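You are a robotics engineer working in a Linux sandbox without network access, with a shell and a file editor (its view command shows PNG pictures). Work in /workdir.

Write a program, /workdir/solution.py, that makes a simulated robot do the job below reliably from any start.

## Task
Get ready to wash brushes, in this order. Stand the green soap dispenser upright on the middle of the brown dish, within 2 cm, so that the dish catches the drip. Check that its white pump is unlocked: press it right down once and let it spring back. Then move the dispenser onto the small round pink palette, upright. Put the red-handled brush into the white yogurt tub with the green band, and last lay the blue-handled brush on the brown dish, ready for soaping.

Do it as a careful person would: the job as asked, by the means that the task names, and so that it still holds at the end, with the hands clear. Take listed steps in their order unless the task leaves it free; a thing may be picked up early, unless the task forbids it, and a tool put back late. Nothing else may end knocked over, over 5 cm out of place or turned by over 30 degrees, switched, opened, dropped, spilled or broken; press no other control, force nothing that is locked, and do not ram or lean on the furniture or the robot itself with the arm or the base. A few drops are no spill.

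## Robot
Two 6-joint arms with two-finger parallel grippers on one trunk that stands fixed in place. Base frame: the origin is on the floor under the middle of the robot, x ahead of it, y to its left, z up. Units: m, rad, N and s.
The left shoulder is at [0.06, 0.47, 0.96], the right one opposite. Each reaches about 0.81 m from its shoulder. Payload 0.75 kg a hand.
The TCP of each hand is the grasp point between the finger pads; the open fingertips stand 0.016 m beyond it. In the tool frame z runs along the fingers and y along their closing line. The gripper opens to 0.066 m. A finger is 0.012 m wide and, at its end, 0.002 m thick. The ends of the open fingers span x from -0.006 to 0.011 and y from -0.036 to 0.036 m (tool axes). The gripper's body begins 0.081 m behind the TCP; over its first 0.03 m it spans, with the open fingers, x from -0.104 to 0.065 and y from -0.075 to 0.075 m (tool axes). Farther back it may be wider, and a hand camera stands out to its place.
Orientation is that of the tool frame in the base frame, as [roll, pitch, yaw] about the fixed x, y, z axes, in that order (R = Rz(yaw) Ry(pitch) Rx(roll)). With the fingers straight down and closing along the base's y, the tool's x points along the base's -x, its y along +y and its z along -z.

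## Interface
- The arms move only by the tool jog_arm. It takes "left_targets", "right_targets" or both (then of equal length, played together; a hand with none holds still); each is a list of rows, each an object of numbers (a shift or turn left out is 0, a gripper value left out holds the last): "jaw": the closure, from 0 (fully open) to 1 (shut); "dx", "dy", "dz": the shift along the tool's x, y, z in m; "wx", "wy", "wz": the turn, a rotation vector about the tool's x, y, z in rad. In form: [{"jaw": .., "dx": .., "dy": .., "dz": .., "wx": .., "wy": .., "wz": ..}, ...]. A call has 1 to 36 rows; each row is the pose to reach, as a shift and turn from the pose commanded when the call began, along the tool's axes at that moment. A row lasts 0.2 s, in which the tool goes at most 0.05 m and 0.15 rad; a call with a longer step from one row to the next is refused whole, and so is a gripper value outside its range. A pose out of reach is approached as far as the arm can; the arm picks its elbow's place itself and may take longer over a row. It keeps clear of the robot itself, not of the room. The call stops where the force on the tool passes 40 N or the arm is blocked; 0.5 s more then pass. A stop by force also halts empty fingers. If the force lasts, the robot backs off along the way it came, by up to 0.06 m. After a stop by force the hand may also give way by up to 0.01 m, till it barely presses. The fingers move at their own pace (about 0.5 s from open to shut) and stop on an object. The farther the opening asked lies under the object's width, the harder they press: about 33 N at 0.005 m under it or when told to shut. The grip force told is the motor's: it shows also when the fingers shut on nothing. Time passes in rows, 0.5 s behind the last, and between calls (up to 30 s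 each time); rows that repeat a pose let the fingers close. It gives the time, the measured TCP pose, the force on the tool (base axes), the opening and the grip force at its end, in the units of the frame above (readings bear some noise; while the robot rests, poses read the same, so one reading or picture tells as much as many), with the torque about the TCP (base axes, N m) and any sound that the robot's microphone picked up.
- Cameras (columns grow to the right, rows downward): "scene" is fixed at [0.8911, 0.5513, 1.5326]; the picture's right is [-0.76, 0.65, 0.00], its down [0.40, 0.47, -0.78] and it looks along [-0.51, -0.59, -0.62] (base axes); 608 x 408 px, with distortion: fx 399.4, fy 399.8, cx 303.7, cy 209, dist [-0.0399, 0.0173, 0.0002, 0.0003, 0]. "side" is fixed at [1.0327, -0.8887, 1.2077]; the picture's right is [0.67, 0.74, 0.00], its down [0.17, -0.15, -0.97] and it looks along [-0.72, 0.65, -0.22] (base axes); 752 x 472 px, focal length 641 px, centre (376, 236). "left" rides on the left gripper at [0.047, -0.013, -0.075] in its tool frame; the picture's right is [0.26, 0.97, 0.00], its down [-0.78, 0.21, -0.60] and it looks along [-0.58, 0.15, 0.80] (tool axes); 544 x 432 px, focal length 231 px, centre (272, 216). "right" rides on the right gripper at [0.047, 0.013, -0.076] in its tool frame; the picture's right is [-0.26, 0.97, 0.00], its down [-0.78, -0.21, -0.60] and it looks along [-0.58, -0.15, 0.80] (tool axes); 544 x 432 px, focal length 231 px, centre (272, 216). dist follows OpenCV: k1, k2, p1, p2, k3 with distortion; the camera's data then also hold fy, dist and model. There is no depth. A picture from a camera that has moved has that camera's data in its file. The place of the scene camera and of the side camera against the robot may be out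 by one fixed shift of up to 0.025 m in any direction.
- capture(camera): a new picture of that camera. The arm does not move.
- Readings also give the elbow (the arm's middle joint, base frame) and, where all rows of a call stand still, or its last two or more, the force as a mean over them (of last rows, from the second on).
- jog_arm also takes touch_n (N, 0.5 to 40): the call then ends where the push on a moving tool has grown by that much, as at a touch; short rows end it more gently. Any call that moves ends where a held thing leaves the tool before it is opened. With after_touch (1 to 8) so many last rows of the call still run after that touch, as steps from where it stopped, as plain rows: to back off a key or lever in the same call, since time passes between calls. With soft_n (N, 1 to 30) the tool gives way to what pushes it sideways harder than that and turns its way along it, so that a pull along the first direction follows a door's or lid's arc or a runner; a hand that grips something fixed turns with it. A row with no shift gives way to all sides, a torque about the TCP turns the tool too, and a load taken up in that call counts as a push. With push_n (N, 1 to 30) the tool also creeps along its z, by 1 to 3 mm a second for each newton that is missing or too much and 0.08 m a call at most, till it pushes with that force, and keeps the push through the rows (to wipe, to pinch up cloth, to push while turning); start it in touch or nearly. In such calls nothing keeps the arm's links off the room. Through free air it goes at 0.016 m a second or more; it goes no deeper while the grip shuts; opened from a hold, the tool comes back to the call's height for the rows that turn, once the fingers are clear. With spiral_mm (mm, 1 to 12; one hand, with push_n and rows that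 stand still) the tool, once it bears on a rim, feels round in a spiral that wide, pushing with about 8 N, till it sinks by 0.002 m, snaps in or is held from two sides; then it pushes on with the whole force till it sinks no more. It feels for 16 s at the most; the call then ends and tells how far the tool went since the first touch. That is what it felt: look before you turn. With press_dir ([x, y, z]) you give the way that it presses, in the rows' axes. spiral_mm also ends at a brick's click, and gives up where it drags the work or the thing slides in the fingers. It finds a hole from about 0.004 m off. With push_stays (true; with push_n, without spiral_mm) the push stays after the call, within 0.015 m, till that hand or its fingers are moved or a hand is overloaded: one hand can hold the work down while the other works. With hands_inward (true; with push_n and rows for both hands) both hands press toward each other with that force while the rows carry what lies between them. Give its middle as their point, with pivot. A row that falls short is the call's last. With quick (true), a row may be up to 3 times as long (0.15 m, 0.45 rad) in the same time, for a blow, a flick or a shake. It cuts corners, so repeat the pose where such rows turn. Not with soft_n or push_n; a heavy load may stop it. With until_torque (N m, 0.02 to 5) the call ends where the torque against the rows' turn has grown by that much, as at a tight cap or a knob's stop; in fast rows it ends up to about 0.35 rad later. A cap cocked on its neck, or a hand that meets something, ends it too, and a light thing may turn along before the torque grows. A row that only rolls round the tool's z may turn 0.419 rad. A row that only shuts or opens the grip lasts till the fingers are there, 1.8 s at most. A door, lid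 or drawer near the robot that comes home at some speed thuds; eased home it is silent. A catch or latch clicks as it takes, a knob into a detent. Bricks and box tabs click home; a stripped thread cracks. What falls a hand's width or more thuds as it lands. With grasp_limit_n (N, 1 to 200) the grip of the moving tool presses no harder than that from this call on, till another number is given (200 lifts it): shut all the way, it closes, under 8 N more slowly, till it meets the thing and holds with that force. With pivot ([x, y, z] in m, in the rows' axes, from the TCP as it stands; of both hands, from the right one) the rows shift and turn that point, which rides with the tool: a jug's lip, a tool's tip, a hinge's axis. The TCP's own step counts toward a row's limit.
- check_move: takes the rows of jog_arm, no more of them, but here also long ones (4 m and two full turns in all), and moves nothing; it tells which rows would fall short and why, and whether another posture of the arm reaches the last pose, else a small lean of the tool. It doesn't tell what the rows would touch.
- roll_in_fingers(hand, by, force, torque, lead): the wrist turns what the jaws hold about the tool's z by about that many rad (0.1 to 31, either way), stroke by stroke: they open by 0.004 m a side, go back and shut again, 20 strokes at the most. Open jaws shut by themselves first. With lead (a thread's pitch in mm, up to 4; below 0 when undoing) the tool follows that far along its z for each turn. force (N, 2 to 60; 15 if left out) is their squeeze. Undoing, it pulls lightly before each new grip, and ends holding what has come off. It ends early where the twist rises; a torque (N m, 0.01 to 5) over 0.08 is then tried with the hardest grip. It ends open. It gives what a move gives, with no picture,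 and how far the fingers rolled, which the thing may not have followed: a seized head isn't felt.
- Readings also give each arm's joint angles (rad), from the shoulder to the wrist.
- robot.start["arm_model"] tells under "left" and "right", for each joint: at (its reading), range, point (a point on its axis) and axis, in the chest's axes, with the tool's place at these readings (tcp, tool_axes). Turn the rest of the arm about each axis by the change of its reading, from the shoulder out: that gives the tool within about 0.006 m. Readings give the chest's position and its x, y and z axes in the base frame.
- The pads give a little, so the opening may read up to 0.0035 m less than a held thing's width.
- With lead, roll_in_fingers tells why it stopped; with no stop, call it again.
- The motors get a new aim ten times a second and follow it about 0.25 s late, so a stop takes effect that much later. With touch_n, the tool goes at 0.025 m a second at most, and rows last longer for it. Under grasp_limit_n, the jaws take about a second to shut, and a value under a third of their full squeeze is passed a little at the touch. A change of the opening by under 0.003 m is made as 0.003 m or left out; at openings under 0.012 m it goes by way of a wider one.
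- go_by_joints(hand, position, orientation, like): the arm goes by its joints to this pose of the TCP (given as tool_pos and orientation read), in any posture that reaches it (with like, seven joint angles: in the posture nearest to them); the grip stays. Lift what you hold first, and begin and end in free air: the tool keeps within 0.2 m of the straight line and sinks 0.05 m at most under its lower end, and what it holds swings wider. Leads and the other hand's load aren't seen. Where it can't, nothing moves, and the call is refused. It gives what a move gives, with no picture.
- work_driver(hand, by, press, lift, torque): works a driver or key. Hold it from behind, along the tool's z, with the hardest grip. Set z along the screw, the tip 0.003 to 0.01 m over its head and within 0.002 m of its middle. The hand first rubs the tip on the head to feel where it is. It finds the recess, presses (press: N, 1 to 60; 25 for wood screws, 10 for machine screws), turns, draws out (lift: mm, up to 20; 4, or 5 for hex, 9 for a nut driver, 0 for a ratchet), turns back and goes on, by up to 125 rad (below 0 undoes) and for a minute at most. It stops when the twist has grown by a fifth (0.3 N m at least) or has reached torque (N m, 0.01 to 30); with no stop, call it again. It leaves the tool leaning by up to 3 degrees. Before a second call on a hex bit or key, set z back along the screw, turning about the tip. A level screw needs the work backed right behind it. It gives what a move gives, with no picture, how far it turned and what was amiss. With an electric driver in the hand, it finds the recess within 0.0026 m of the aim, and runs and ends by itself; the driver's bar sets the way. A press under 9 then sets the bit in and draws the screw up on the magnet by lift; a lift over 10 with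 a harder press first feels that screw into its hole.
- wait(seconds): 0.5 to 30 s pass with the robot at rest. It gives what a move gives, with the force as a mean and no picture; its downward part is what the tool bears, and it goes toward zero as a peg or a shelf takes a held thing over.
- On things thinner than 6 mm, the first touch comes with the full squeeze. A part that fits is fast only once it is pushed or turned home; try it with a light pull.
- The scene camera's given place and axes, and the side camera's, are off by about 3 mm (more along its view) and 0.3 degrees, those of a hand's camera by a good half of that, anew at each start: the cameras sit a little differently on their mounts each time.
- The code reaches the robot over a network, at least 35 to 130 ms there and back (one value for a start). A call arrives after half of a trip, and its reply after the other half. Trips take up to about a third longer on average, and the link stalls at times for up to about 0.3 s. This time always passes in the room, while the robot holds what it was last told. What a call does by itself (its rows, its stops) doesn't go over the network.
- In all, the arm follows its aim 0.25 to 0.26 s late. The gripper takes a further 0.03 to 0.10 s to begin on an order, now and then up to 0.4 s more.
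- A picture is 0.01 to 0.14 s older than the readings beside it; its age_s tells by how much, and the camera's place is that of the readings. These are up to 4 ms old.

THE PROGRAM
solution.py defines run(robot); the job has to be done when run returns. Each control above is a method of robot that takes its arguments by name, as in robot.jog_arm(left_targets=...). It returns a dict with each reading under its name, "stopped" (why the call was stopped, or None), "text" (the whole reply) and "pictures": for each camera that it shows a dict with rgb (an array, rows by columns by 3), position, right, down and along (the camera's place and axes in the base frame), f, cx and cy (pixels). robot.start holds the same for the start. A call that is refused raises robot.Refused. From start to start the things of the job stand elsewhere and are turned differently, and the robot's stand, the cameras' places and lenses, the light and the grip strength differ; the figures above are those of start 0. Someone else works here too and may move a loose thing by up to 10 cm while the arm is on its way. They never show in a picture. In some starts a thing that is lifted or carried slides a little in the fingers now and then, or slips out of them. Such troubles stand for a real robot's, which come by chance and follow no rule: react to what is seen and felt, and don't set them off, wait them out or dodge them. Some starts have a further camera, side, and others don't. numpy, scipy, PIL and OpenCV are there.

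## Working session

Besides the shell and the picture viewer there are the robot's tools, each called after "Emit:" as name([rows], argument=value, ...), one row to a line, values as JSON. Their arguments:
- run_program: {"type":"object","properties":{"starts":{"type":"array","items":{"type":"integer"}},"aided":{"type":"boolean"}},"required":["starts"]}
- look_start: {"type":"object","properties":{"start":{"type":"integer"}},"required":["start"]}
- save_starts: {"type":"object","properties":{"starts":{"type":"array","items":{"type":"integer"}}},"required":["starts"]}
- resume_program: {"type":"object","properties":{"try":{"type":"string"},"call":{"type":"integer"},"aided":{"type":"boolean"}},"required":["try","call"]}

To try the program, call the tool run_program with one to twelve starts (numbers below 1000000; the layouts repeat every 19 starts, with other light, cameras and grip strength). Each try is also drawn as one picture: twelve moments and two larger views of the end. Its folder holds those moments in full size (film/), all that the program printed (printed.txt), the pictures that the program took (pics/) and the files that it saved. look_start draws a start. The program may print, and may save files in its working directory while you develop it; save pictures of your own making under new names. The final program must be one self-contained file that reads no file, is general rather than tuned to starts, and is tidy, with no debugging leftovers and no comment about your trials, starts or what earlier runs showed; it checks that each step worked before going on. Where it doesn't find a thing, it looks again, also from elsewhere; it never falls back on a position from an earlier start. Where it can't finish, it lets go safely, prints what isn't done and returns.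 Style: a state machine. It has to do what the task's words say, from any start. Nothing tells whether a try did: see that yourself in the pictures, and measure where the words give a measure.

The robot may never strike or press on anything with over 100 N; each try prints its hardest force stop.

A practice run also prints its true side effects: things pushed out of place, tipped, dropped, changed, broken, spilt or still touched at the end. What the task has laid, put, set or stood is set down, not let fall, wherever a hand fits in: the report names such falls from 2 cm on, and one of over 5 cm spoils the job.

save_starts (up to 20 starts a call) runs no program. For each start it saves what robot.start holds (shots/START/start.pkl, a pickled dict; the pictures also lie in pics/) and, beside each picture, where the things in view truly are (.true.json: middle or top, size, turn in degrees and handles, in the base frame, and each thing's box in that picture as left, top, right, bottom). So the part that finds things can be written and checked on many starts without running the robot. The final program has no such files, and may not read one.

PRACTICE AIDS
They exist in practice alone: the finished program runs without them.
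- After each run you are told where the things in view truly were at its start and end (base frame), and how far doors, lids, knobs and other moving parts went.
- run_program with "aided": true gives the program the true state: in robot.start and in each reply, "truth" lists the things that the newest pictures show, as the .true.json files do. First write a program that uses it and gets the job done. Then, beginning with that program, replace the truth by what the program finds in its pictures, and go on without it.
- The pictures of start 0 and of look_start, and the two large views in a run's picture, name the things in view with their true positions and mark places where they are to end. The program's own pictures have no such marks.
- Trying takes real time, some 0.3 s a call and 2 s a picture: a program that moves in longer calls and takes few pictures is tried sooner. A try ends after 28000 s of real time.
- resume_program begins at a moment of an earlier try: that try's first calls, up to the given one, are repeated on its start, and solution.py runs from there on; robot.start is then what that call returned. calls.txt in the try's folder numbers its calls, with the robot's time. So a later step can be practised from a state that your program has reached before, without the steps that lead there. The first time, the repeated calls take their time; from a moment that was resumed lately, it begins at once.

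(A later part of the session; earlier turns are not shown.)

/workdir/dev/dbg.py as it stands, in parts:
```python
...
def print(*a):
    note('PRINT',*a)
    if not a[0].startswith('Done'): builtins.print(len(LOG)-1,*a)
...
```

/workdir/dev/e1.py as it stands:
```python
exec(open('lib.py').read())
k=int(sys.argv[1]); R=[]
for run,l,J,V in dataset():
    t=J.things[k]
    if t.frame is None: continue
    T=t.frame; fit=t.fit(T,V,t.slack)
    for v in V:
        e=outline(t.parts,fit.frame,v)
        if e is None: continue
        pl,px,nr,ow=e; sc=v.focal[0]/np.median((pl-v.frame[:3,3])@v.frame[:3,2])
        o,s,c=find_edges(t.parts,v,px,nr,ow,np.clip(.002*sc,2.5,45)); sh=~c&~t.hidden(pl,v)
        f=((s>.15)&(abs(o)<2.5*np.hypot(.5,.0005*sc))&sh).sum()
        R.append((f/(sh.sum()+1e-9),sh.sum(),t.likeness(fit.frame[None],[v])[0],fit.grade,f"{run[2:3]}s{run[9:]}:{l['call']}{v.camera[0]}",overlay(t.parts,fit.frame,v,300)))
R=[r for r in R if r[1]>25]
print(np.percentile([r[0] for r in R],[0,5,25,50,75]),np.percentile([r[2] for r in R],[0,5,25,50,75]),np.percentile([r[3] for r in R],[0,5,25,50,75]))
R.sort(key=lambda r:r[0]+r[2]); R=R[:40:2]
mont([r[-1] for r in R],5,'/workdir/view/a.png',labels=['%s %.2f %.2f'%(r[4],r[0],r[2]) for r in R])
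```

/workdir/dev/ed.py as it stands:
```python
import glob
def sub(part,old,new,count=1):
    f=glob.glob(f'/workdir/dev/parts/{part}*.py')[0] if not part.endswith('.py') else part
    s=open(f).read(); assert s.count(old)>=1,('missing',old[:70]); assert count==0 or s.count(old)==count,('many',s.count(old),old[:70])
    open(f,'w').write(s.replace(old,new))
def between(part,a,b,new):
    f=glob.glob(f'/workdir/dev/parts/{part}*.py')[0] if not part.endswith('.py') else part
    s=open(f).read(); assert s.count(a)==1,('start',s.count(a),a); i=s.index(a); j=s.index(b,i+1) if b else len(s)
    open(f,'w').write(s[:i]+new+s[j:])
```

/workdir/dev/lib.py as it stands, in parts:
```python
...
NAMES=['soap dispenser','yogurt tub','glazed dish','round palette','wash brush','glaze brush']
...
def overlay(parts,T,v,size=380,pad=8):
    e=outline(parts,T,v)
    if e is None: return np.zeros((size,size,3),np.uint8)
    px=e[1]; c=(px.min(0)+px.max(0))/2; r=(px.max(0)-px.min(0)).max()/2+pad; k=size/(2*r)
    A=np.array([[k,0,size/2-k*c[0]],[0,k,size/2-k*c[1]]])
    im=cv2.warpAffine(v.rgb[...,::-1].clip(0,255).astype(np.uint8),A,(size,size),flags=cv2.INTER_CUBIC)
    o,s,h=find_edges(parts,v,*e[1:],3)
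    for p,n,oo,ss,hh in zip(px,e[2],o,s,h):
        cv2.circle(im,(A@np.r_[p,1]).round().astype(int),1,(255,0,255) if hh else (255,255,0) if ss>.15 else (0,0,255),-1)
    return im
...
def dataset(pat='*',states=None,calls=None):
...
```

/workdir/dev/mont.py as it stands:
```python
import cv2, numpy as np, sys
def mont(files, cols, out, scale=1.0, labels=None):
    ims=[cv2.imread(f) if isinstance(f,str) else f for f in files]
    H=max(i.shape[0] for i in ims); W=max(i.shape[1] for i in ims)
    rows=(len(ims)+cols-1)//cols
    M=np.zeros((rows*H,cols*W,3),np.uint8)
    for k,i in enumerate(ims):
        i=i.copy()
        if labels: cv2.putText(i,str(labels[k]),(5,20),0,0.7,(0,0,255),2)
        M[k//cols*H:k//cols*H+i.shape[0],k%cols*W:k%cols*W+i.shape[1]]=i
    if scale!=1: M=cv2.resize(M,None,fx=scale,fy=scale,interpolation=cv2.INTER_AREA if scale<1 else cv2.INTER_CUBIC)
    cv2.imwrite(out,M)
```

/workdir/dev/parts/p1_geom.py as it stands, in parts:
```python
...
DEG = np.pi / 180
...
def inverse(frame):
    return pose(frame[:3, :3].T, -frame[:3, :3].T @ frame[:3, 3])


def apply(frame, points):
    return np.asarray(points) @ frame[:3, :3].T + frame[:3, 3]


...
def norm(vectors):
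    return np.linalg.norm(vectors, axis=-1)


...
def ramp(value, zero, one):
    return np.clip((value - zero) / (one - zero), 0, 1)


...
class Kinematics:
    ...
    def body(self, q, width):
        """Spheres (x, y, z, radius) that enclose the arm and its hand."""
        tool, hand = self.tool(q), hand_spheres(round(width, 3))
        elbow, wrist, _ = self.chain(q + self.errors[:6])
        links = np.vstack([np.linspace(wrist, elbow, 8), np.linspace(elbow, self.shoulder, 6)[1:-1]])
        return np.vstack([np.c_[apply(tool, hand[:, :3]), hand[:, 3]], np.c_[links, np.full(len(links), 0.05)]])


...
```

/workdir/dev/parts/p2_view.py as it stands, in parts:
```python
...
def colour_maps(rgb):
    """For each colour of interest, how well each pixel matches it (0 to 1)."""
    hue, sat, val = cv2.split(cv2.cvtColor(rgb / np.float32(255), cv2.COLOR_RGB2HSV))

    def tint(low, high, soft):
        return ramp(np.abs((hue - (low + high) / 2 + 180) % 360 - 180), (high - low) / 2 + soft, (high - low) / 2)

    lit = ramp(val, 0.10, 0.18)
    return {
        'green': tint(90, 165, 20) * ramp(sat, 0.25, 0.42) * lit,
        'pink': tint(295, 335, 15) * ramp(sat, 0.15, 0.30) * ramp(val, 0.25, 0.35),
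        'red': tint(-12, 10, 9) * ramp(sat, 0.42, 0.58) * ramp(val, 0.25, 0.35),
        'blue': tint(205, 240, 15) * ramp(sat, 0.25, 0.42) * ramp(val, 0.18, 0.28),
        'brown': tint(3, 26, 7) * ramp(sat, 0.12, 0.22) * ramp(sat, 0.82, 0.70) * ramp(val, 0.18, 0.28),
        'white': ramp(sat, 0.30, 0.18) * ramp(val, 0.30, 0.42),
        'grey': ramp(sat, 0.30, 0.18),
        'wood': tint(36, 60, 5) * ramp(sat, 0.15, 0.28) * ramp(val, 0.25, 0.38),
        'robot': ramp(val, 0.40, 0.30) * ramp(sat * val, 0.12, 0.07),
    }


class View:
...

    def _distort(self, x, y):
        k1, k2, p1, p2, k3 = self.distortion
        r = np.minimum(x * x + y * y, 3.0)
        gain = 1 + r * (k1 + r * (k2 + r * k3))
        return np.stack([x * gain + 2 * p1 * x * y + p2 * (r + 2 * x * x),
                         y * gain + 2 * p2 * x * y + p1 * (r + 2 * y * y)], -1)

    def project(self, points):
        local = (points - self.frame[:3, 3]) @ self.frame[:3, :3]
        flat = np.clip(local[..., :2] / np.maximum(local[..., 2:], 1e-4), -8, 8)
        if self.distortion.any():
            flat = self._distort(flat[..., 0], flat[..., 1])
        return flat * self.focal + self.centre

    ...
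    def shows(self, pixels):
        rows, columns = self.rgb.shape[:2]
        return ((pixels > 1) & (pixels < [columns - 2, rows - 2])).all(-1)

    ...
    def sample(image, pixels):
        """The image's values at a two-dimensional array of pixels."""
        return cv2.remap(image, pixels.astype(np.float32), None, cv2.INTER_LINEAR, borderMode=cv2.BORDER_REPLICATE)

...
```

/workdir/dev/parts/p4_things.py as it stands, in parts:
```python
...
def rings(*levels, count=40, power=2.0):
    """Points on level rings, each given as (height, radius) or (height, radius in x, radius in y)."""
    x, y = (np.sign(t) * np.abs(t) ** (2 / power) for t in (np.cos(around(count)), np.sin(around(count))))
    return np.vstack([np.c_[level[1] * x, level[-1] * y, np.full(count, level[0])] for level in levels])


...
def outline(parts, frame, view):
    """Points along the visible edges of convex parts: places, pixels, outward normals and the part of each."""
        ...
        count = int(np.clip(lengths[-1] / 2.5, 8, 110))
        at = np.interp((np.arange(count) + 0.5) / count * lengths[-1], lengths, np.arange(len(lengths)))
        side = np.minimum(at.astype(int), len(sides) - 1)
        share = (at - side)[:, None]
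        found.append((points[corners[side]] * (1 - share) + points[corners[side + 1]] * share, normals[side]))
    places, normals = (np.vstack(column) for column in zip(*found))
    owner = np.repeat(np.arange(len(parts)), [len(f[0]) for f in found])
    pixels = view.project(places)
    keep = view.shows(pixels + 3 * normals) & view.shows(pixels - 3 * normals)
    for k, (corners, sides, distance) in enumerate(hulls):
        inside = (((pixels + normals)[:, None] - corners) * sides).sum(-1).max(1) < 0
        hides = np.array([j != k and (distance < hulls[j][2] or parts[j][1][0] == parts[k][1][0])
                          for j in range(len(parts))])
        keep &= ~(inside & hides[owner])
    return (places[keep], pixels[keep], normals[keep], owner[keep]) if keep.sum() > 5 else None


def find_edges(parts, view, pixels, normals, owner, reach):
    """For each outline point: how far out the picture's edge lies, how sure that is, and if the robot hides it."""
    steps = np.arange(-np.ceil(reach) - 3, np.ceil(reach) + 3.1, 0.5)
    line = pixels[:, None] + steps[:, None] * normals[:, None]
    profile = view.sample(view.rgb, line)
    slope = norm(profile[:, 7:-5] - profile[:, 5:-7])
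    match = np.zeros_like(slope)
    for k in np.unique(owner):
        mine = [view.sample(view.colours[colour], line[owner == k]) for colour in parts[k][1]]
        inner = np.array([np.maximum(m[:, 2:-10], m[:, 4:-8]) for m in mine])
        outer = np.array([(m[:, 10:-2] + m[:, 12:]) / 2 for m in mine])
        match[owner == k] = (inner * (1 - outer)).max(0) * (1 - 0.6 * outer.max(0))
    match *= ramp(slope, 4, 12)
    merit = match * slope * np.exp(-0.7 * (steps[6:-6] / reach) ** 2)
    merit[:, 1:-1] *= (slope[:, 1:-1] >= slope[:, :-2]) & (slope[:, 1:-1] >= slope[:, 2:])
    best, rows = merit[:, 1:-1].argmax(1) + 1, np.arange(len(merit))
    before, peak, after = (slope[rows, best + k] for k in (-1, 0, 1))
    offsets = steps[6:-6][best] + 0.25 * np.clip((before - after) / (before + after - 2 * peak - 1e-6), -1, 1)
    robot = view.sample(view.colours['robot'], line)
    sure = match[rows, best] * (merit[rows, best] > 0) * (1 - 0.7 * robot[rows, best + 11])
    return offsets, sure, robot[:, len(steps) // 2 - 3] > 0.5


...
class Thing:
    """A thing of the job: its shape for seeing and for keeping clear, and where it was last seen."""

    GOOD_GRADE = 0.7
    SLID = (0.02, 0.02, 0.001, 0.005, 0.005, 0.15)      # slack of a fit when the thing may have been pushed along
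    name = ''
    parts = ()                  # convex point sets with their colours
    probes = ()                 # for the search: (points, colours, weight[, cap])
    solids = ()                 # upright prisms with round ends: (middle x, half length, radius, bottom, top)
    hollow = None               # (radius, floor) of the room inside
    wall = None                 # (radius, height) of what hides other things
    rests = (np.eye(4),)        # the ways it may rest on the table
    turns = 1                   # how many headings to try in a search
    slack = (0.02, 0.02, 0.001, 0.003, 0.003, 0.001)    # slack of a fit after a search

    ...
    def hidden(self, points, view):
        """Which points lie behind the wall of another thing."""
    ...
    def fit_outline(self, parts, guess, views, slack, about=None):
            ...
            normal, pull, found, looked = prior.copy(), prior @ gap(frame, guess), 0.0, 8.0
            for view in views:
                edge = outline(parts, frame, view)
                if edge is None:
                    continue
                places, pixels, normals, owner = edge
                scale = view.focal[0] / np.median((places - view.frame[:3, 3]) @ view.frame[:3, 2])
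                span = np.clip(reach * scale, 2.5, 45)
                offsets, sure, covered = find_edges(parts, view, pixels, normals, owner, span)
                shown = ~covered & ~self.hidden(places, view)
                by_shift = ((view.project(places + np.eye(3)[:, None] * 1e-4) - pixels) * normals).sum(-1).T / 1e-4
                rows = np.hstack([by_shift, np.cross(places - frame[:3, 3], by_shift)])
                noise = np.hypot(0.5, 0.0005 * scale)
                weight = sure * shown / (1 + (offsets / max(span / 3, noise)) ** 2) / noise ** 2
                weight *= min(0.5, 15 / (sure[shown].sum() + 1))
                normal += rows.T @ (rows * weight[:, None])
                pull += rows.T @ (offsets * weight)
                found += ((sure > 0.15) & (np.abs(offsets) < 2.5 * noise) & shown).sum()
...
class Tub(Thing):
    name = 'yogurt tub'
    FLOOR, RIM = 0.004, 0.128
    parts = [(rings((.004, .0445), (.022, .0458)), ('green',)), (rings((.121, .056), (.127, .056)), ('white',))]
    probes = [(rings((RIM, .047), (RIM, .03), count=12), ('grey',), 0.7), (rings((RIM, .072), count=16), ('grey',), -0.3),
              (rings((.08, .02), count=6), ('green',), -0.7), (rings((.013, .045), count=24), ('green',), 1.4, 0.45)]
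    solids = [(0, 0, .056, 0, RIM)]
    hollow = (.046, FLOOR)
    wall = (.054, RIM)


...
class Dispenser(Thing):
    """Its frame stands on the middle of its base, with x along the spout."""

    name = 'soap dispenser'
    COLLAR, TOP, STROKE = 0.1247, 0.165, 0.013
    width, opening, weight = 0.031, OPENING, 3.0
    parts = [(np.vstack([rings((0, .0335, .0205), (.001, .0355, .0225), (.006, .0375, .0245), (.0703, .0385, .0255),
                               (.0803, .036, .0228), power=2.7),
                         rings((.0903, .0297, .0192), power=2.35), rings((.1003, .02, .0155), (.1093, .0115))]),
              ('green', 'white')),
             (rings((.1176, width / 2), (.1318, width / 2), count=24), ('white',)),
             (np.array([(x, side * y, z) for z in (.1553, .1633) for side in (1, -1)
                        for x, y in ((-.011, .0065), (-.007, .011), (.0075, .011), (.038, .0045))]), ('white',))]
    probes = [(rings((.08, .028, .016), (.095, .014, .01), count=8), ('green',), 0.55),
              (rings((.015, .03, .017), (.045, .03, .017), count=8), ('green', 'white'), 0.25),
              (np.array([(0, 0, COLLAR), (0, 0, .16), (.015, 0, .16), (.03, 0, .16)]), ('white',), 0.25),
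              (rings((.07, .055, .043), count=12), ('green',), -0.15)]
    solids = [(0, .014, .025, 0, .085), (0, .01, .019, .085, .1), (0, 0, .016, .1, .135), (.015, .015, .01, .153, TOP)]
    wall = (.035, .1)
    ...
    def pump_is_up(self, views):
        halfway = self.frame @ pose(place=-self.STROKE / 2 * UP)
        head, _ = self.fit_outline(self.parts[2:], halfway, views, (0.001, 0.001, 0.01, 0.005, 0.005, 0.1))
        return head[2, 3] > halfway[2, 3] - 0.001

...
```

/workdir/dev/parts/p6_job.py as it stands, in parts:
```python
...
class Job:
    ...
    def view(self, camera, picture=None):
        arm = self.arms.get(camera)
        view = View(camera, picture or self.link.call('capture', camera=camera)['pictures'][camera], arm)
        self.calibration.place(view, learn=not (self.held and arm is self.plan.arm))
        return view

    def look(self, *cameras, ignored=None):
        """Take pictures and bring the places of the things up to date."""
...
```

View /workdir/view/b.png

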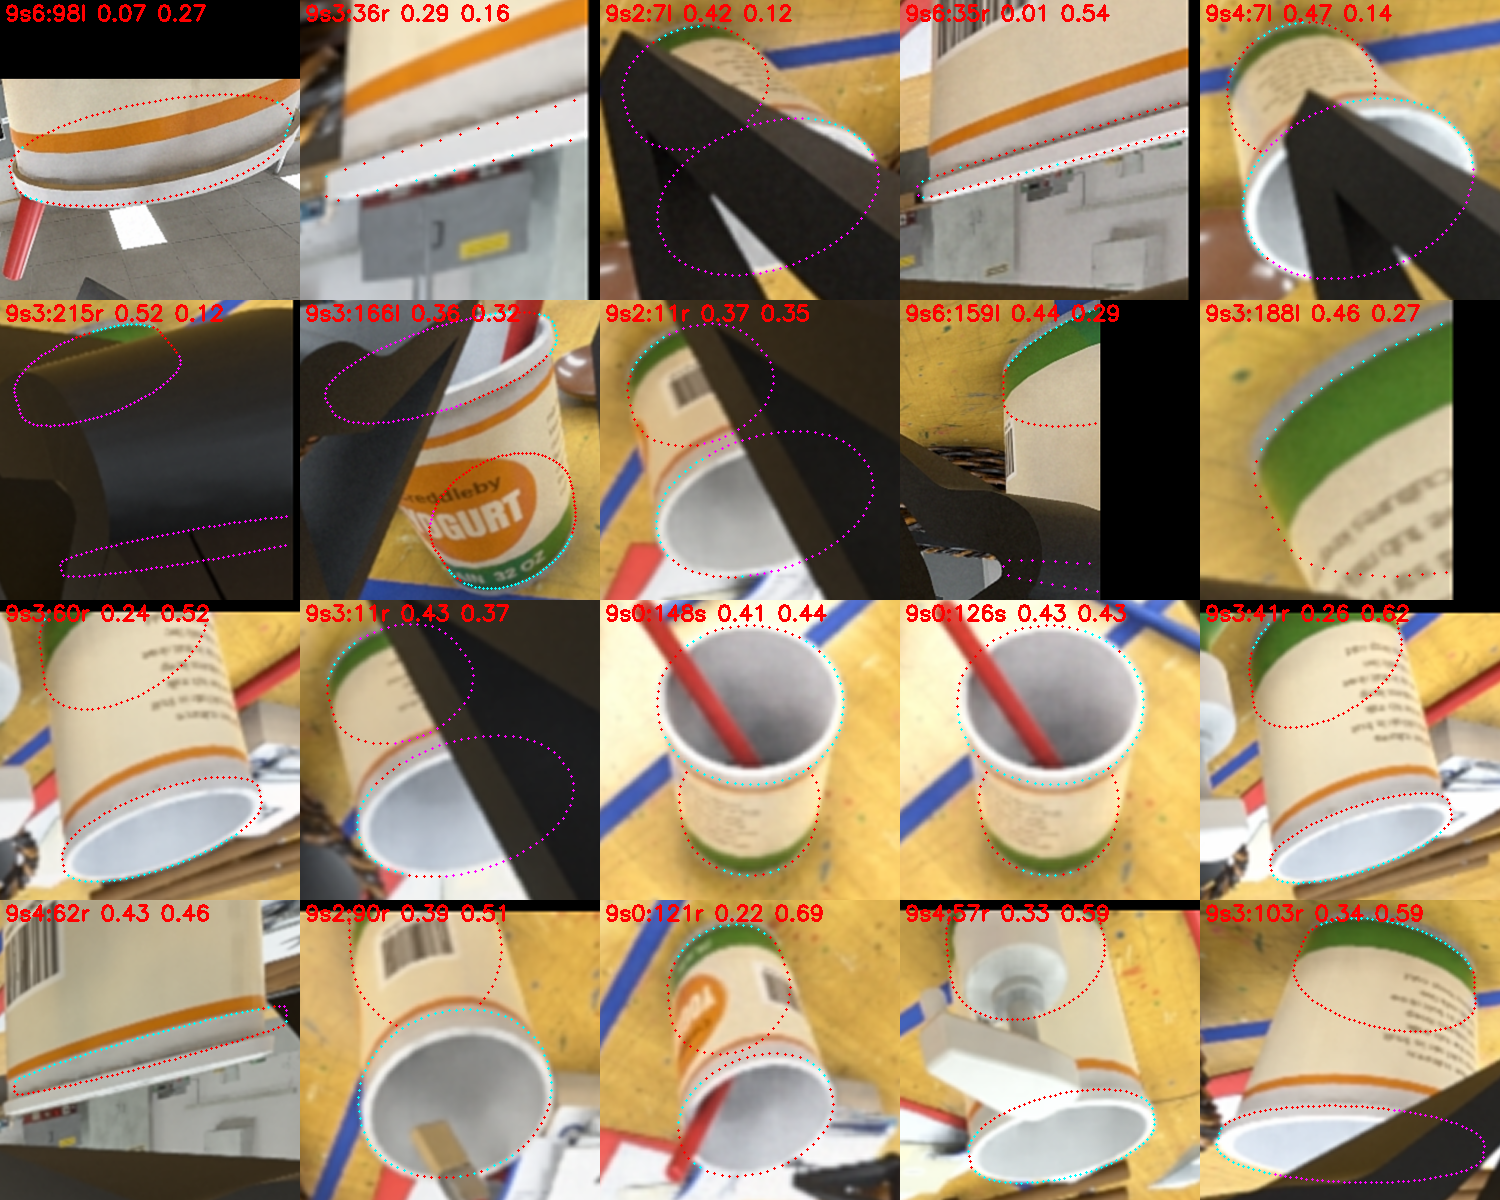

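View /workdir/view/a.png

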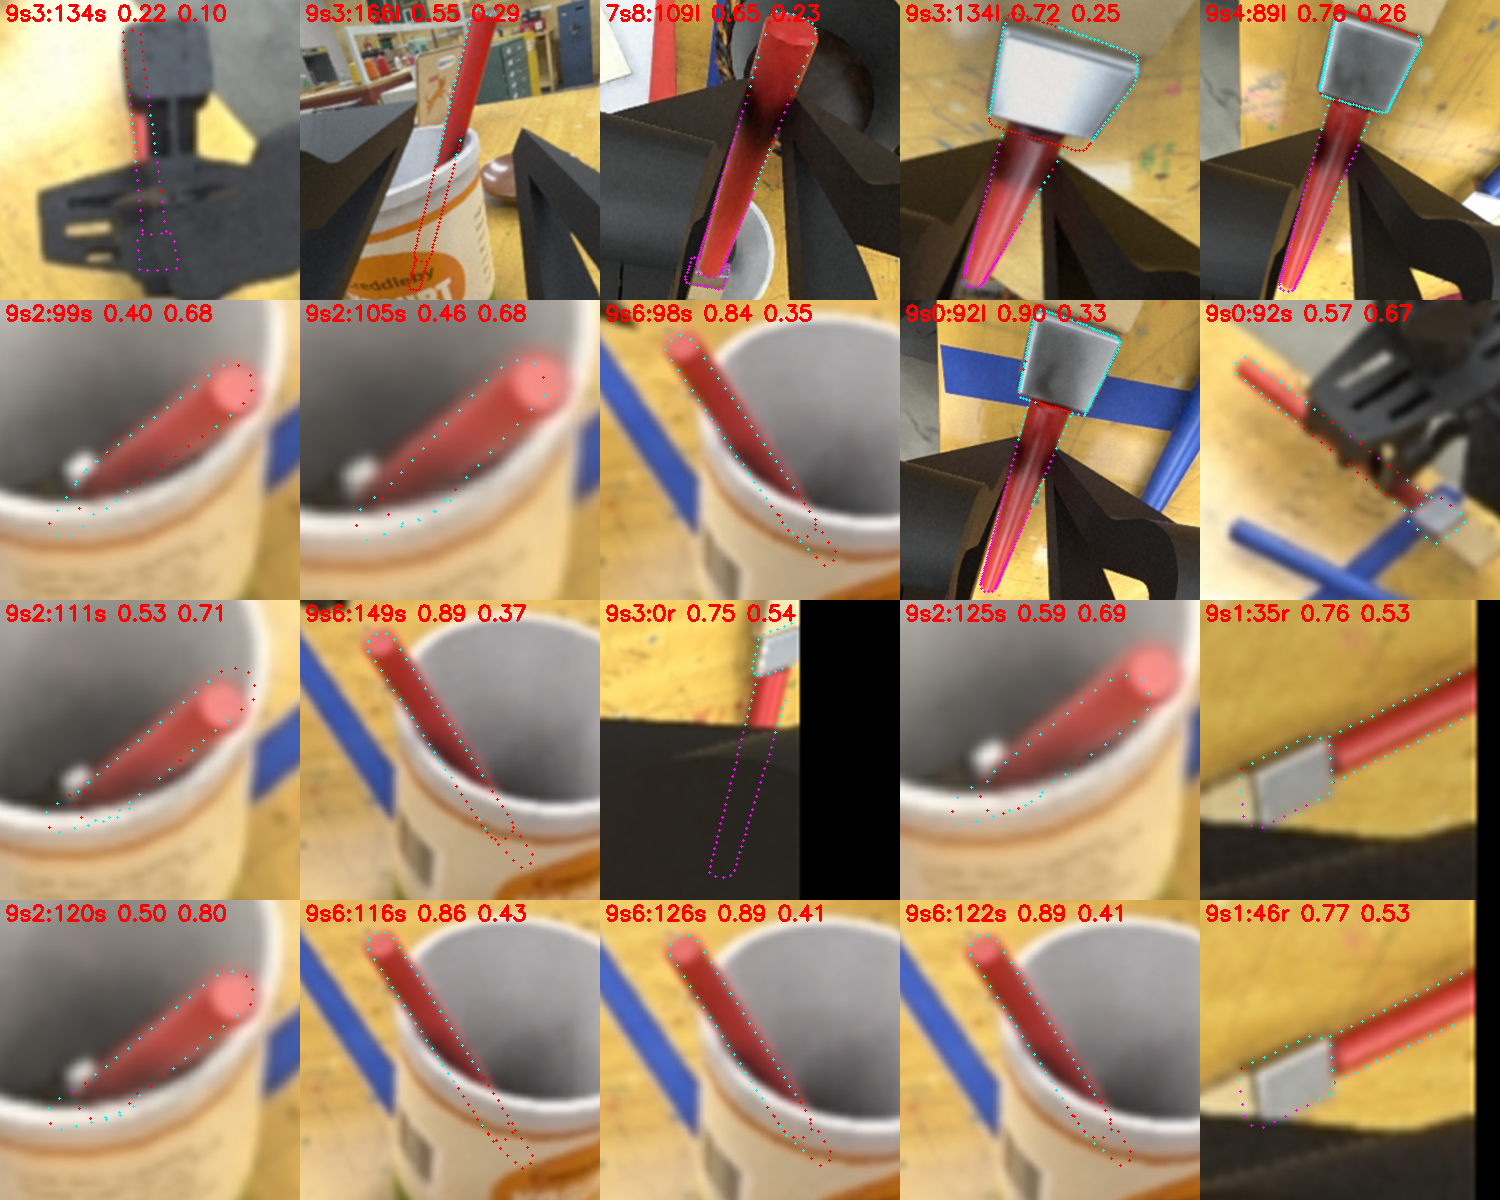

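```bash
cd /workdir/dev; cat > e2.py <<'EOF'
exec(open('lib.py').read())
R=[]
for run,l,J,V in dataset(states=['TA','SE','PR','CH']):
    t=J.things[0]
    if l['truth'][NAMES[0]]['tilt']>0: continue
    fit=t.fit(t.frame,V,(.003,.003,.001,.002,.002,.01))
    for v in V[1:]:
        if norm(v.frame[:3,3]-t.place)>.4: continue
        e=outline(t.parts[:1],fit.frame,v)
        if e is None: continue
        pl,px,nr,ow=e; d=(pl-v.frame[:3,3])@v.frame[:3,2]; sc=v.focal[0]/np.median(d)
        o,s,c=find_edges(t.parts,v,px,nr,ow,np.clip(.004*sc,2.5,45)); ok=~c&~t.hidden(pl,v)&(s>.5)
        g=((v.project(pl+np.eye(3)[:,None]*1e-4)-px)*nr).sum(-1).T/1e-4
        P=apply(inverse(fit.frame),pl)
        R+=list(np.c_[P,o/norm(g)][ok])
R=np.array(R); az=np.abs(np.arctan2(R[:,1],np.abs(R[:,0])))/DEG
for z in np.arange(0,.11,.006):
    print('%3.0f'%(z*1e3),' '.join('%5.1f(%4d)'%(np.median(R[m,3])*1e3,m.sum()) if (m:=(R[:,2]>=z-1e-6)&(R[:,2]<z+.006)&(az>=a)&(az<=a+22.5)).sum()>5 else ' '*11 for a in np.arange(0,90,22.5)))
EOF
python e2.py; grep -n -B7 -A8 "68" ../runs/009_start6/notes.txt | grep -A12 -B8 "TEXT" | cut -c1-190 | head -40
```

```text
  0   0.3( 111)   0.1(  93)   0.0(  36)  -0.3(  24)
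  6  -1.8(  43)   0.2(  79)   0.1(  96)  -0.1(  91)
 12   1.1(   7)   0.9(  12)   0.7(   6)            
 18   0.7(   8)   1.0(  12)                        
 24   0.8(   7)   0.7(   7)               0.7(   6)
 30               0.9(  17)                        
 36   0.4(  20)   0.6(  32)   0.3(  11)            
 42   0.4(  24)   0.0(  44)   0.1(  20)   1.2(   8)
 48   0.3(  31)   0.5(  40)   0.5(  12)  -3.1(  11)
 54  -0.3(  26)   0.3(  33)  -1.7(  18)  -1.4(   7)
 60  -0.2(  30)  -1.1(  13)  -2.1(  17)  -1.3(  12)
 66  -0.3( 131)  -1.0(  90)  -0.7(  51)  -0.6(  49)
 72   0.1(  73)  -0.1(  37)   0.1(  10)  -0.1(  17)
 78  -0.2( 155)  -0.1(  34)  -0.4(  21)  -0.2(  42)
 84  -1.1( 108)  -1.1(  21)  -0.7(   7)  -1.2(  17)
 90  -1.7( 109)  -1.1(  36)  -0.3(   7)  -0.6(  14)
 96  -1.6(  64)  -1.1(  49)   0.1(  17)  -0.1(  24)
102  -1.3(  45)  -1.1(  51)   0.2(  13)   0.1(  23)
108   0.4(   7)   0.6(  13)   0.8(  11)   0.8(   9)
172:106   find soap dispenser 0.97  (368.5 -215.0 861.4) yaw -88 tilt 0.3 err (3.5 1.0 0.4) tyaw 91.0 ttilt 0
173-106   find yogurt tub 0.70  (646.4 164.9 845.8) yaw 0 tilt 0.6 err (2.4 1.9 1.8) tyaw 90.0 ttilt 0
174-106   find brown dish 1.12  (607.2 -43.5 791.7) yaw -6 tilt 0.3 err (2.2 2.5 -1.3) tyaw 19.0 ttilt 0
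175-106   find pink palette 0.75  (365.0 -215.5 787.3) yaw 25 tilt 1.6 err (1.0 0.5 1.3) tyaw -98.0 ttilt 0
176-106   find red brush 0.80  (656.0 144.1 866.7) yaw 64 tilt 59.2 err (11.0 8.1 -11.3) tyaw 91.0 ttilt 90
177-106   find blue brush 1.07  (331.9 194.3 786.6) yaw -108 tilt 5.3 err (0.9 0.3 0.6) tyaw -108.0 ttilt 0
178-107     move l (362.0 295.7 810.2) miss (0.0 0.3 -1.0 3.5 2.2 -6.0) F [-10.9, 3.7, 5.6] load 0.0 w 0.0361
179-108     move l (360.6 290.5 799.7) miss (0.5 5.3 3.3 1.4 -4.2 -6.5) F [-1.4, 12.4, 22.4] load 0.0 w 0.037
180:109    TEXT stops so far: 1, the hardest at 68 N
181:109    TEXT stopped in row 1 (left hand): the force on the tool passed its limit at 68 N (the readings are from after the stop); the commanded pose is now the measured one
182:109 PRINT Setback: stopped in row 1 (left hand): the force on the tool passed its limit at 68 N (the readings are from after the stop); the commanded pose is now the measured one.
183-109 STATE RECOVER t=224 cpu=55 wall=377
184-110     grip l 0.0288 0.0 (357.3 288.9 799.4) [-0.19  0.57  2.02 -0.97  0.79  2.46]
185-112     move l (366.7 329.3 856.8) miss (1.1 0.5 0.5 5.6 -0.5 -1.4) F [-2.9, -0.9, -9.7] load 0.0 w 0.0291
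186-112 STATE SEARCH t=229 cpu=55 wall=382
187-113     move r (359.9 -162.6 1081.6) miss (-0.1 -2.6 1.6 3.5 -11.1 -1.0) F [-12.5, -14.7, -10.9] load 0.0 w 0.0658
188-115     move l (361.1 160.2 1078.9) miss (1.1 0.2 -1.1 4.4 5.8 1.9) F [-13.4, 14.5, -10.5] load 0.0 w 0.0661
189-116     TRUE glaze brush [0.324, 0.192, 0.786] -107.0 0 [0.78, 0.792] None
190:118   find soap dispenser 0.99  (368.0 -215.4 860.1) yaw -88 tilt 0.2 err (3.0 0.6 -0.9) tyaw 91.0 ttilt 0
191-118   find yogurt tub 0.69 UNSEEN (646.4 164.9 845.8) yaw 0 tilt 0.6 err (2.4 1.9 1.8) tyaw 90.0 ttilt 0
192-118   find brown dish 1.14  (607.4 -43.4 792.0) yaw -6 tilt 0.3 err (2.4 2.6 -1.0) tyaw 19.0 ttilt 0
193-118   find pink palette 0.92  (367.4 -214.5 788.4) yaw 25 tilt 1.6 err (3.4 1.5 2.4) tyaw -98.0 ttilt 0
--
213:127   find soap dispenser 0.97  (368.9 -215.2 861.4) yaw -89 tilt 0.2 err (3.9 0.8 0.4) tyaw 91.0 ttilt 0
214:127   find yogurt tub 0.68 UNSEEN (646.4 164.9 845.8) yaw 0 tilt 0.6 err (2.4 1.9 1.8) tyaw 90.0 ttilt 0
215-127   find brown dish 1.11  (607.2 -43.4 792.0) yaw -6 tilt 0.3 err (2.2 2.6 -1.0) tyaw 19.0 ttilt 0
216-127   find pink palette 0.71  (364.0 -215.4 786.1) yaw 5 tilt 0.1 err (0.0 0.6 0.1) tyaw -98.0 ttilt 0
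217-127   find red brush 0.84  (652.1 141.1 872.2) yaw 77 tilt 61.9 err (7.1 5.1 -5.8) tyaw 91.0 ttilt 90
218-127   find blue brush 1.03  (325.4 192.2 786.3) yaw -107 tilt 3.4 err (1.4 0.2 0.3) tyaw -107.0 ttilt 0
219-128     move l (355.3 292.5 812.6) miss (0.4 -0.7 0.4 -6.2 -3.2 0.7) F [4.7, 0.5, 7.3] load 0.0 w 0.0361
220-129     move l (353.7 283.8 799.1) miss (0.9 0.6 1.7 -4.7 0.3 6.6) F [4.7, 7.5, 14.6] load 0.0 w 0.0364
221:130    TEXT stops so far: 2, the hardest at 68 N
222-130    TEXT stopped in row 1 (left hand): the force on the tool passed its limit at 56 N (the readings are from after the stop); the commanded pose is now the measured one
223-130 PRINT Setback: stopped in row 1 (left hand): the force on the tool passed its limit at 56 N (the readings are from after the stop); the commanded pose is now the measured one.
224-130 STATE RECOVER t=259 cpu=60 wall=426
225-131     grip l 0.0188 0.1 (345.7 284.7 798.6) [-0.22  0.56  2.03 -0.95  0.79  2.39]
226-133     move l (355.4 324.0 854.1) miss (-0.5 0.6 -1.9 5.6 -1.1 1.4) F [-2.7, -1.2, -10.9] load 0.0 w 0.0188
227-133 STATE SEARCH t=264 cpu=60 wall=432
228-134     move r (357.5 -160.6 1085.1) miss (-2.5 -0.6 5.1 1.9 -11.5 1.9) F [-13.8, -14.9, -11.5] load 0.0 w 0.0658
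229-136     move l (358.9 160.6 1078.6) miss (-1.1 0.6 -1.4 1.9 2.3 -3.4) F [-13.2, 14.2, -10.3] load 0.0 w 0.0658
```

```bash
cd /workdir/runs; for d in 007_start8 009_start*; do grep -B2 -E "grip . 0.01[0-9]* [1-9][0-9]" $d/notes.txt | grep -v "^--" | sed -E 's/.*move . \(\S+ \S+ (\S+)\) miss \(\S+ \S+ (\S+) .*F \[.*, (\S+)\].*/z\1 m\2 F\3/; s/.*grip . (\S+) (\S+) \(\S+ \S+ (\S+)\).*/w\1 \2 z\3/' | paste - - - | sed "s/^/$d /"; done; grep -n -B6 -A3 "left the tool" 009_start3/notes.txt | cut -c1-170 | head -14;  grep "TRUE wash" 009_start3/notes.txt | cut -c1-120
```

```text
007_start8 z815.8 m1.1 F-10.8	z797.5 m0.4 F10.0	w0.0126 31.5 z797.1
007_start8 z815.1 m-0.2 F6.4	z797.5 m-0.2 F10.0	w0.0126 32.4 z797.4
009_start0 z814.7 m-0.1 F6.0	z798.6 m1.4 F4.9	w0.0125 33.7 z798.3
009_start0 z816.2 m1.0 F2.2	z797.9 m0.2 F3.9	w0.0125 33.6 z797.8
009_start0 z814.4 m-0.6 F4.2	z798.5 m1.1 F9.3	w0.0125 33.2 z798.1
009_start0 z812.3 m-0.7 F4.2	z798.3 m0.4 F4.7	w0.0125 32.5 z798.2
009_start2 z814.2 m0.6 F5.9	z796.6 m0.9 F6.9	w0.0127 23.2 z796.1
009_start2 z814.7 m-0.1 F3.2	z798.3 m1.1 F3.8	w0.0127 22.7 z798.3
009_start3 z815.7 m-0.4 F5.1	z799.8 m1.3 F4.9	w0.0126 25.2 z799.9
009_start3 z815.9 m0.5 F3.0	z798.6 m0.8 F4.6	w0.0126 25.0 z798.7
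009_start3 z813.3 m-1.0 F2.9	z798.7 m-0.5 F4.6	w0.0126 25.0 z798.6
009_start3 z814.2 m-0.6 F4.2	z796.9 m-0.2 F5.5	w0.0126 25.2 z795.7
009_start3 z814.5 m-1.2 F6.0	z797.5 m-0.5 F6.7	w0.0126 25.3 z797.3
009_start3 z811.3 m-1.2 F-6.5	z798.0 m1.7 F7.8	w0.0126 24.8 z798.1
009_start4 z815.9 m0.9 F5.6	z797.5 m0.1 F5.9	w0.0125 32.2 z797.2
009_start4 z814.3 m-0.5 F5.9	z798.9 m0.6 F5.7	w0.0125 31.8 z798.1
009_start4 z815.5 m-1.1 F2.2	z799.7 m-0.2 F4.2	w0.0125 31.9 z800.1
009_start5 z814.8 m0.7 F6.2	z795.8 m-0.3 F8.6	w0.0129 20.6 z795.7
009_start6 z815.8 m0.6 F6.1	z798.8 m1.1 F2.5	w0.0126 32.6 z798.6
009_start6 z811.5 m-0.5 F6.0	z798.4 m1.2 F8.9	w0.0126 33.0 z798.2
178-111   find red brush 1.10  (418.6 78.7 787.0) yaw -179 tilt 0.0 err (-0.4 -2.3 1.0) tyaw -179.0 ttilt 0
179-111   find blue brush 1.16  (370.4 247.9 786.7) yaw -115 tilt 0.7 err (0.4 -2.1 0.7) tyaw -115.0 ttilt 0
180-112     move l (482.0 79.4 815.9) miss (-0.5 -0.1 0.5 3.1 -0.1 -4.8) F [-16.0, 15.9, 3.0] load 0.0 w 0.0357
181-113     move l (487.3 79.2 798.6) miss (1.0 -0.3 0.8 -1.6 -2.5 -1.7) F [-15.1, 14.7, 4.6] load 0.0 w 0.0357
182-114     grip l 0.0126 25.0 (488.7 78.9 798.7) [-0.8   1.08  0.87  0.22  1.05  2.26]
183-114 STATE CARRY t=243 cpu=72 wall=413
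184:115    TEXT stopped in row 14 (left hand): the held thing left the tool; the commanded pose is now the measured one
185:115 PRINT Setback: stopped in row 14 (left hand): the held thing left the tool; the commanded pose is now the measured one.
186-115 STATE RECOVER t=252 cpu=77 wall=434
187-116     grip l 0.036 0.0 (550.3 110.4 958.0) [-0.87  0.88  0.91  0.91  1.1   1.34]
188-118     move l (499.1 96.5 1002.4) miss (-0.6 -0.1 -2.1 -0.9 3.0 -1.7) F [15.0, -19.9, 0.0] load 0.0 w 0.036
94     TRUE wash brush [0.421, 0.079, 0.8] -179.0 5 [0.791, 0.808] None
103     TRUE wash brush [0.419, 0.081, 0.786] -179.0 0 [0.78, 0.792] None
122     TRUE wash brush [0.506, 0.089, 0.786] -153.0 0 [0.78, 0.792] None
134     TRUE wash brush [0.377, 0.042, 0.796] 60.0 2 [0.787, 0.805] None
143     TRUE wash brush [0.381, 0.043, 0.786] 61.0 0 [0.78, 0.792] None
157     TRUE wash brush [0.627, 0.093, 1.011] 24.0 89 [0.916, 1.106] None
166     TRUE wash brush [0.623, 0.091, 0.878] 22.0 90 [0.784, 0.973] None
```

```bash
cd /workdir/dev; cp -r parts parts_v1; cat > x.py <<'EOF'
from ed import *
sub('p2','''    def _distort(self, x, y):''','''    def mask_arms(self, bodies):
        """Count what is dull and grey within the arms' spheres as robot, too."""
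        cover = np.zeros_like(self.colours['robot'])
        for *centre, radius in np.vstack(bodies):
            depth = (centre - self.frame[:3, 3]) @ self.frame[:3, 2]
            if depth > radius + 0.03:
                cv2.circle(cover, self.project(centre).astype(int).tolist(), int(1.2 * radius * self.focal[0] / depth), 1.0, -1)
        self.colours['robot'] = np.maximum(self.colours['robot'], cover * self.colours['dull'])

    def _distort(self, x, y):''')
sub('p2','''        'robot': ramp''','''        'dull': ramp(val, 0.75, 0.62) * ramp(sat, 0.42, 0.32),
        'robot': ramp''')
sub('p4','''    keep = view.shows(pixels + 3 * normals) & view.shows(pixels - 3 * normals)
''','''    keep = view.shows(pixels + 3 * normals) & view.shows(pixels - 3 * normals)
    keep &= np.array([bool(colours) for _, colours in parts])[owner]
''')
sub('p4','parts[j][1][0] == parts[k][1][0]','parts[j][1][:1] == parts[k][1][:1]')
sub('p4','''"""For each outline point: how far out the picture's edge lies, how sure that is, and if the robot hides it."""''',
'''"""For each outline point: how far out the picture's edge lies, how sure that is, and if an edge can show there.

    None can where the robot is in the way, or where a white part lies before something white.
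    """''')
sub('p4','''    return offsets, sure, robot[:, len(steps) // 2 - 3] > 0.5
''','''    white = np.array([colours == ('white',) for _, colours in parts])[owner]
    blends = white & (view.sample(view.colours['grey'], (pixels + 2.5 * normals)[None])[0] > 0.5)
    return offsets, sure, (robot[:, len(steps) // 2 - 3] < 0.5) & ~(blends & (sure < 0.15))
''')
sub('p4','''offsets, sure, covered = find_edges(parts, view, pixels, normals, owner, span)
                shown = ~covered & ~self.hidden(places, view)''','''offsets, sure, shown = find_edges(parts, view, pixels, normals, owner, span)
                shown &= ~self.hidden(places, view)''')
sub('p4','''    parts = [(rings((.004, .0445), (.022, .0458)), ('green',)), (rings((.121, .056), (.127, .056)), ('white',))]
''','''    parts = [(rings((.004, .0445), (.022, .0458)), ('green',)), (rings((.121, .056), (.127, .056)), ('white',)),
             (rings((.024, .049), (.118, .052)), ())]
''')
sub('p4','# convex point sets with their colours','# convex point sets with their colours; those without any only hide others')
between('p4',"    parts = [(np.vstack([rings((0, .0335, .0205)","             (rings((.1176","""    parts = [(np.vstack([rings((0, .0335, .0205), (.001, .0355, .0225), (.006, .0378, .0246), (.02, .0385, .0253),
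                               (.0703, .038, .0249), (.0803, .0358, .0226), power=2.7),
                         rings((.0903, .0283, .0186), power=2.35), rings((.1003, .0186, .0155), (.108, .012))]),
              ('green', 'white')),
             (rings((.105, .012), (.1176, .012), count=24), ('green',)),
""")
sub('p4','self.parts[2:], halfway','self.parts[-1:], halfway')
sub('lib.py','''(255,0,255) if hh else''','''(255,0,255) if not hh else''')
sub('e1.py','sh=~c&','sh=c&')
sub('p6','''        return view

    def look''','''        view.mask_arms([other.body() for other in self.arms.values() if other is not arm])
        return view

    def look''')
EOF
python x.py; for k in 0 1 4 5 2; do python e1.py $k; done; cp ../view/a.png ../view/b.png; python e1.py 3; python -c "
import cv2,numpy as np
cv2.imwrite('/workdir/view/a.png',np.vstack([cv2.imread('/workdir/view/b.png')[:600],cv2.imread('/workdir/view/a.png')[:600]]))"
```

```text
[0.2093 0.5659 0.7778 0.8446 0.8992] [0.0484 0.25   0.7238 0.8164 0.8773] [0.4614 0.769  0.9391 0.995  1.0388]
[0.3163 0.5    0.6913 0.7644 0.8185] [0.1211 0.3696 0.5875 0.6928 0.7666] [0.347  0.6972 0.8018 0.8468 0.9131]
[0.4103 0.705  0.8869 0.9286 0.965 ] [0.1702 0.3665 0.7128 0.8745 1.0412] [0.625  0.8145 0.9653 1.1066 1.1505]
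[0.5484 0.7454 0.8571 0.897  0.9492] [0.25   0.5244 0.9052 1.0167 1.05  ] [0.8582 1.0068 1.073  1.1214 1.1435]
[0.5962 0.7036 0.8182 0.9    0.9581] [0.3455 0.4794 0.6824 0.9503 1.0177] [0.666  0.7914 0.9582 1.0992 1.1485]
[0.1562 0.5011 0.6579 0.7778 0.9302] [0.1786 0.3893 0.459  0.5895 0.9998] [0.5362 0.5894 0.8413 0.9492 1.0642]
```

View /workdir/view/a.png

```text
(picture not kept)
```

```bash
cd /workdir/dev; diff -rq parts parts_v1; ls data; grep -n "mask_arms" parts/* | cut -c1-120
```

```text
Files parts/p2_view.py and parts_v1/p2_view.py differ
Files parts/p4_things.py and parts_v1/p4_things.py differ
Files parts/p6_job.py and parts_v1/p6_job.py differ
007_start8.pkl
009_start0.pkl
009_start1.pkl
009_start2.pkl
009_start3.pkl
009_start4.pkl
009_start6.pkl
parts/p2_view.py:42:    def mask_arms(self, bodies):
parts/p6_job.py:120:        view.mask_arms([other.body() for other in self.arms.values() if other is not arm])
```

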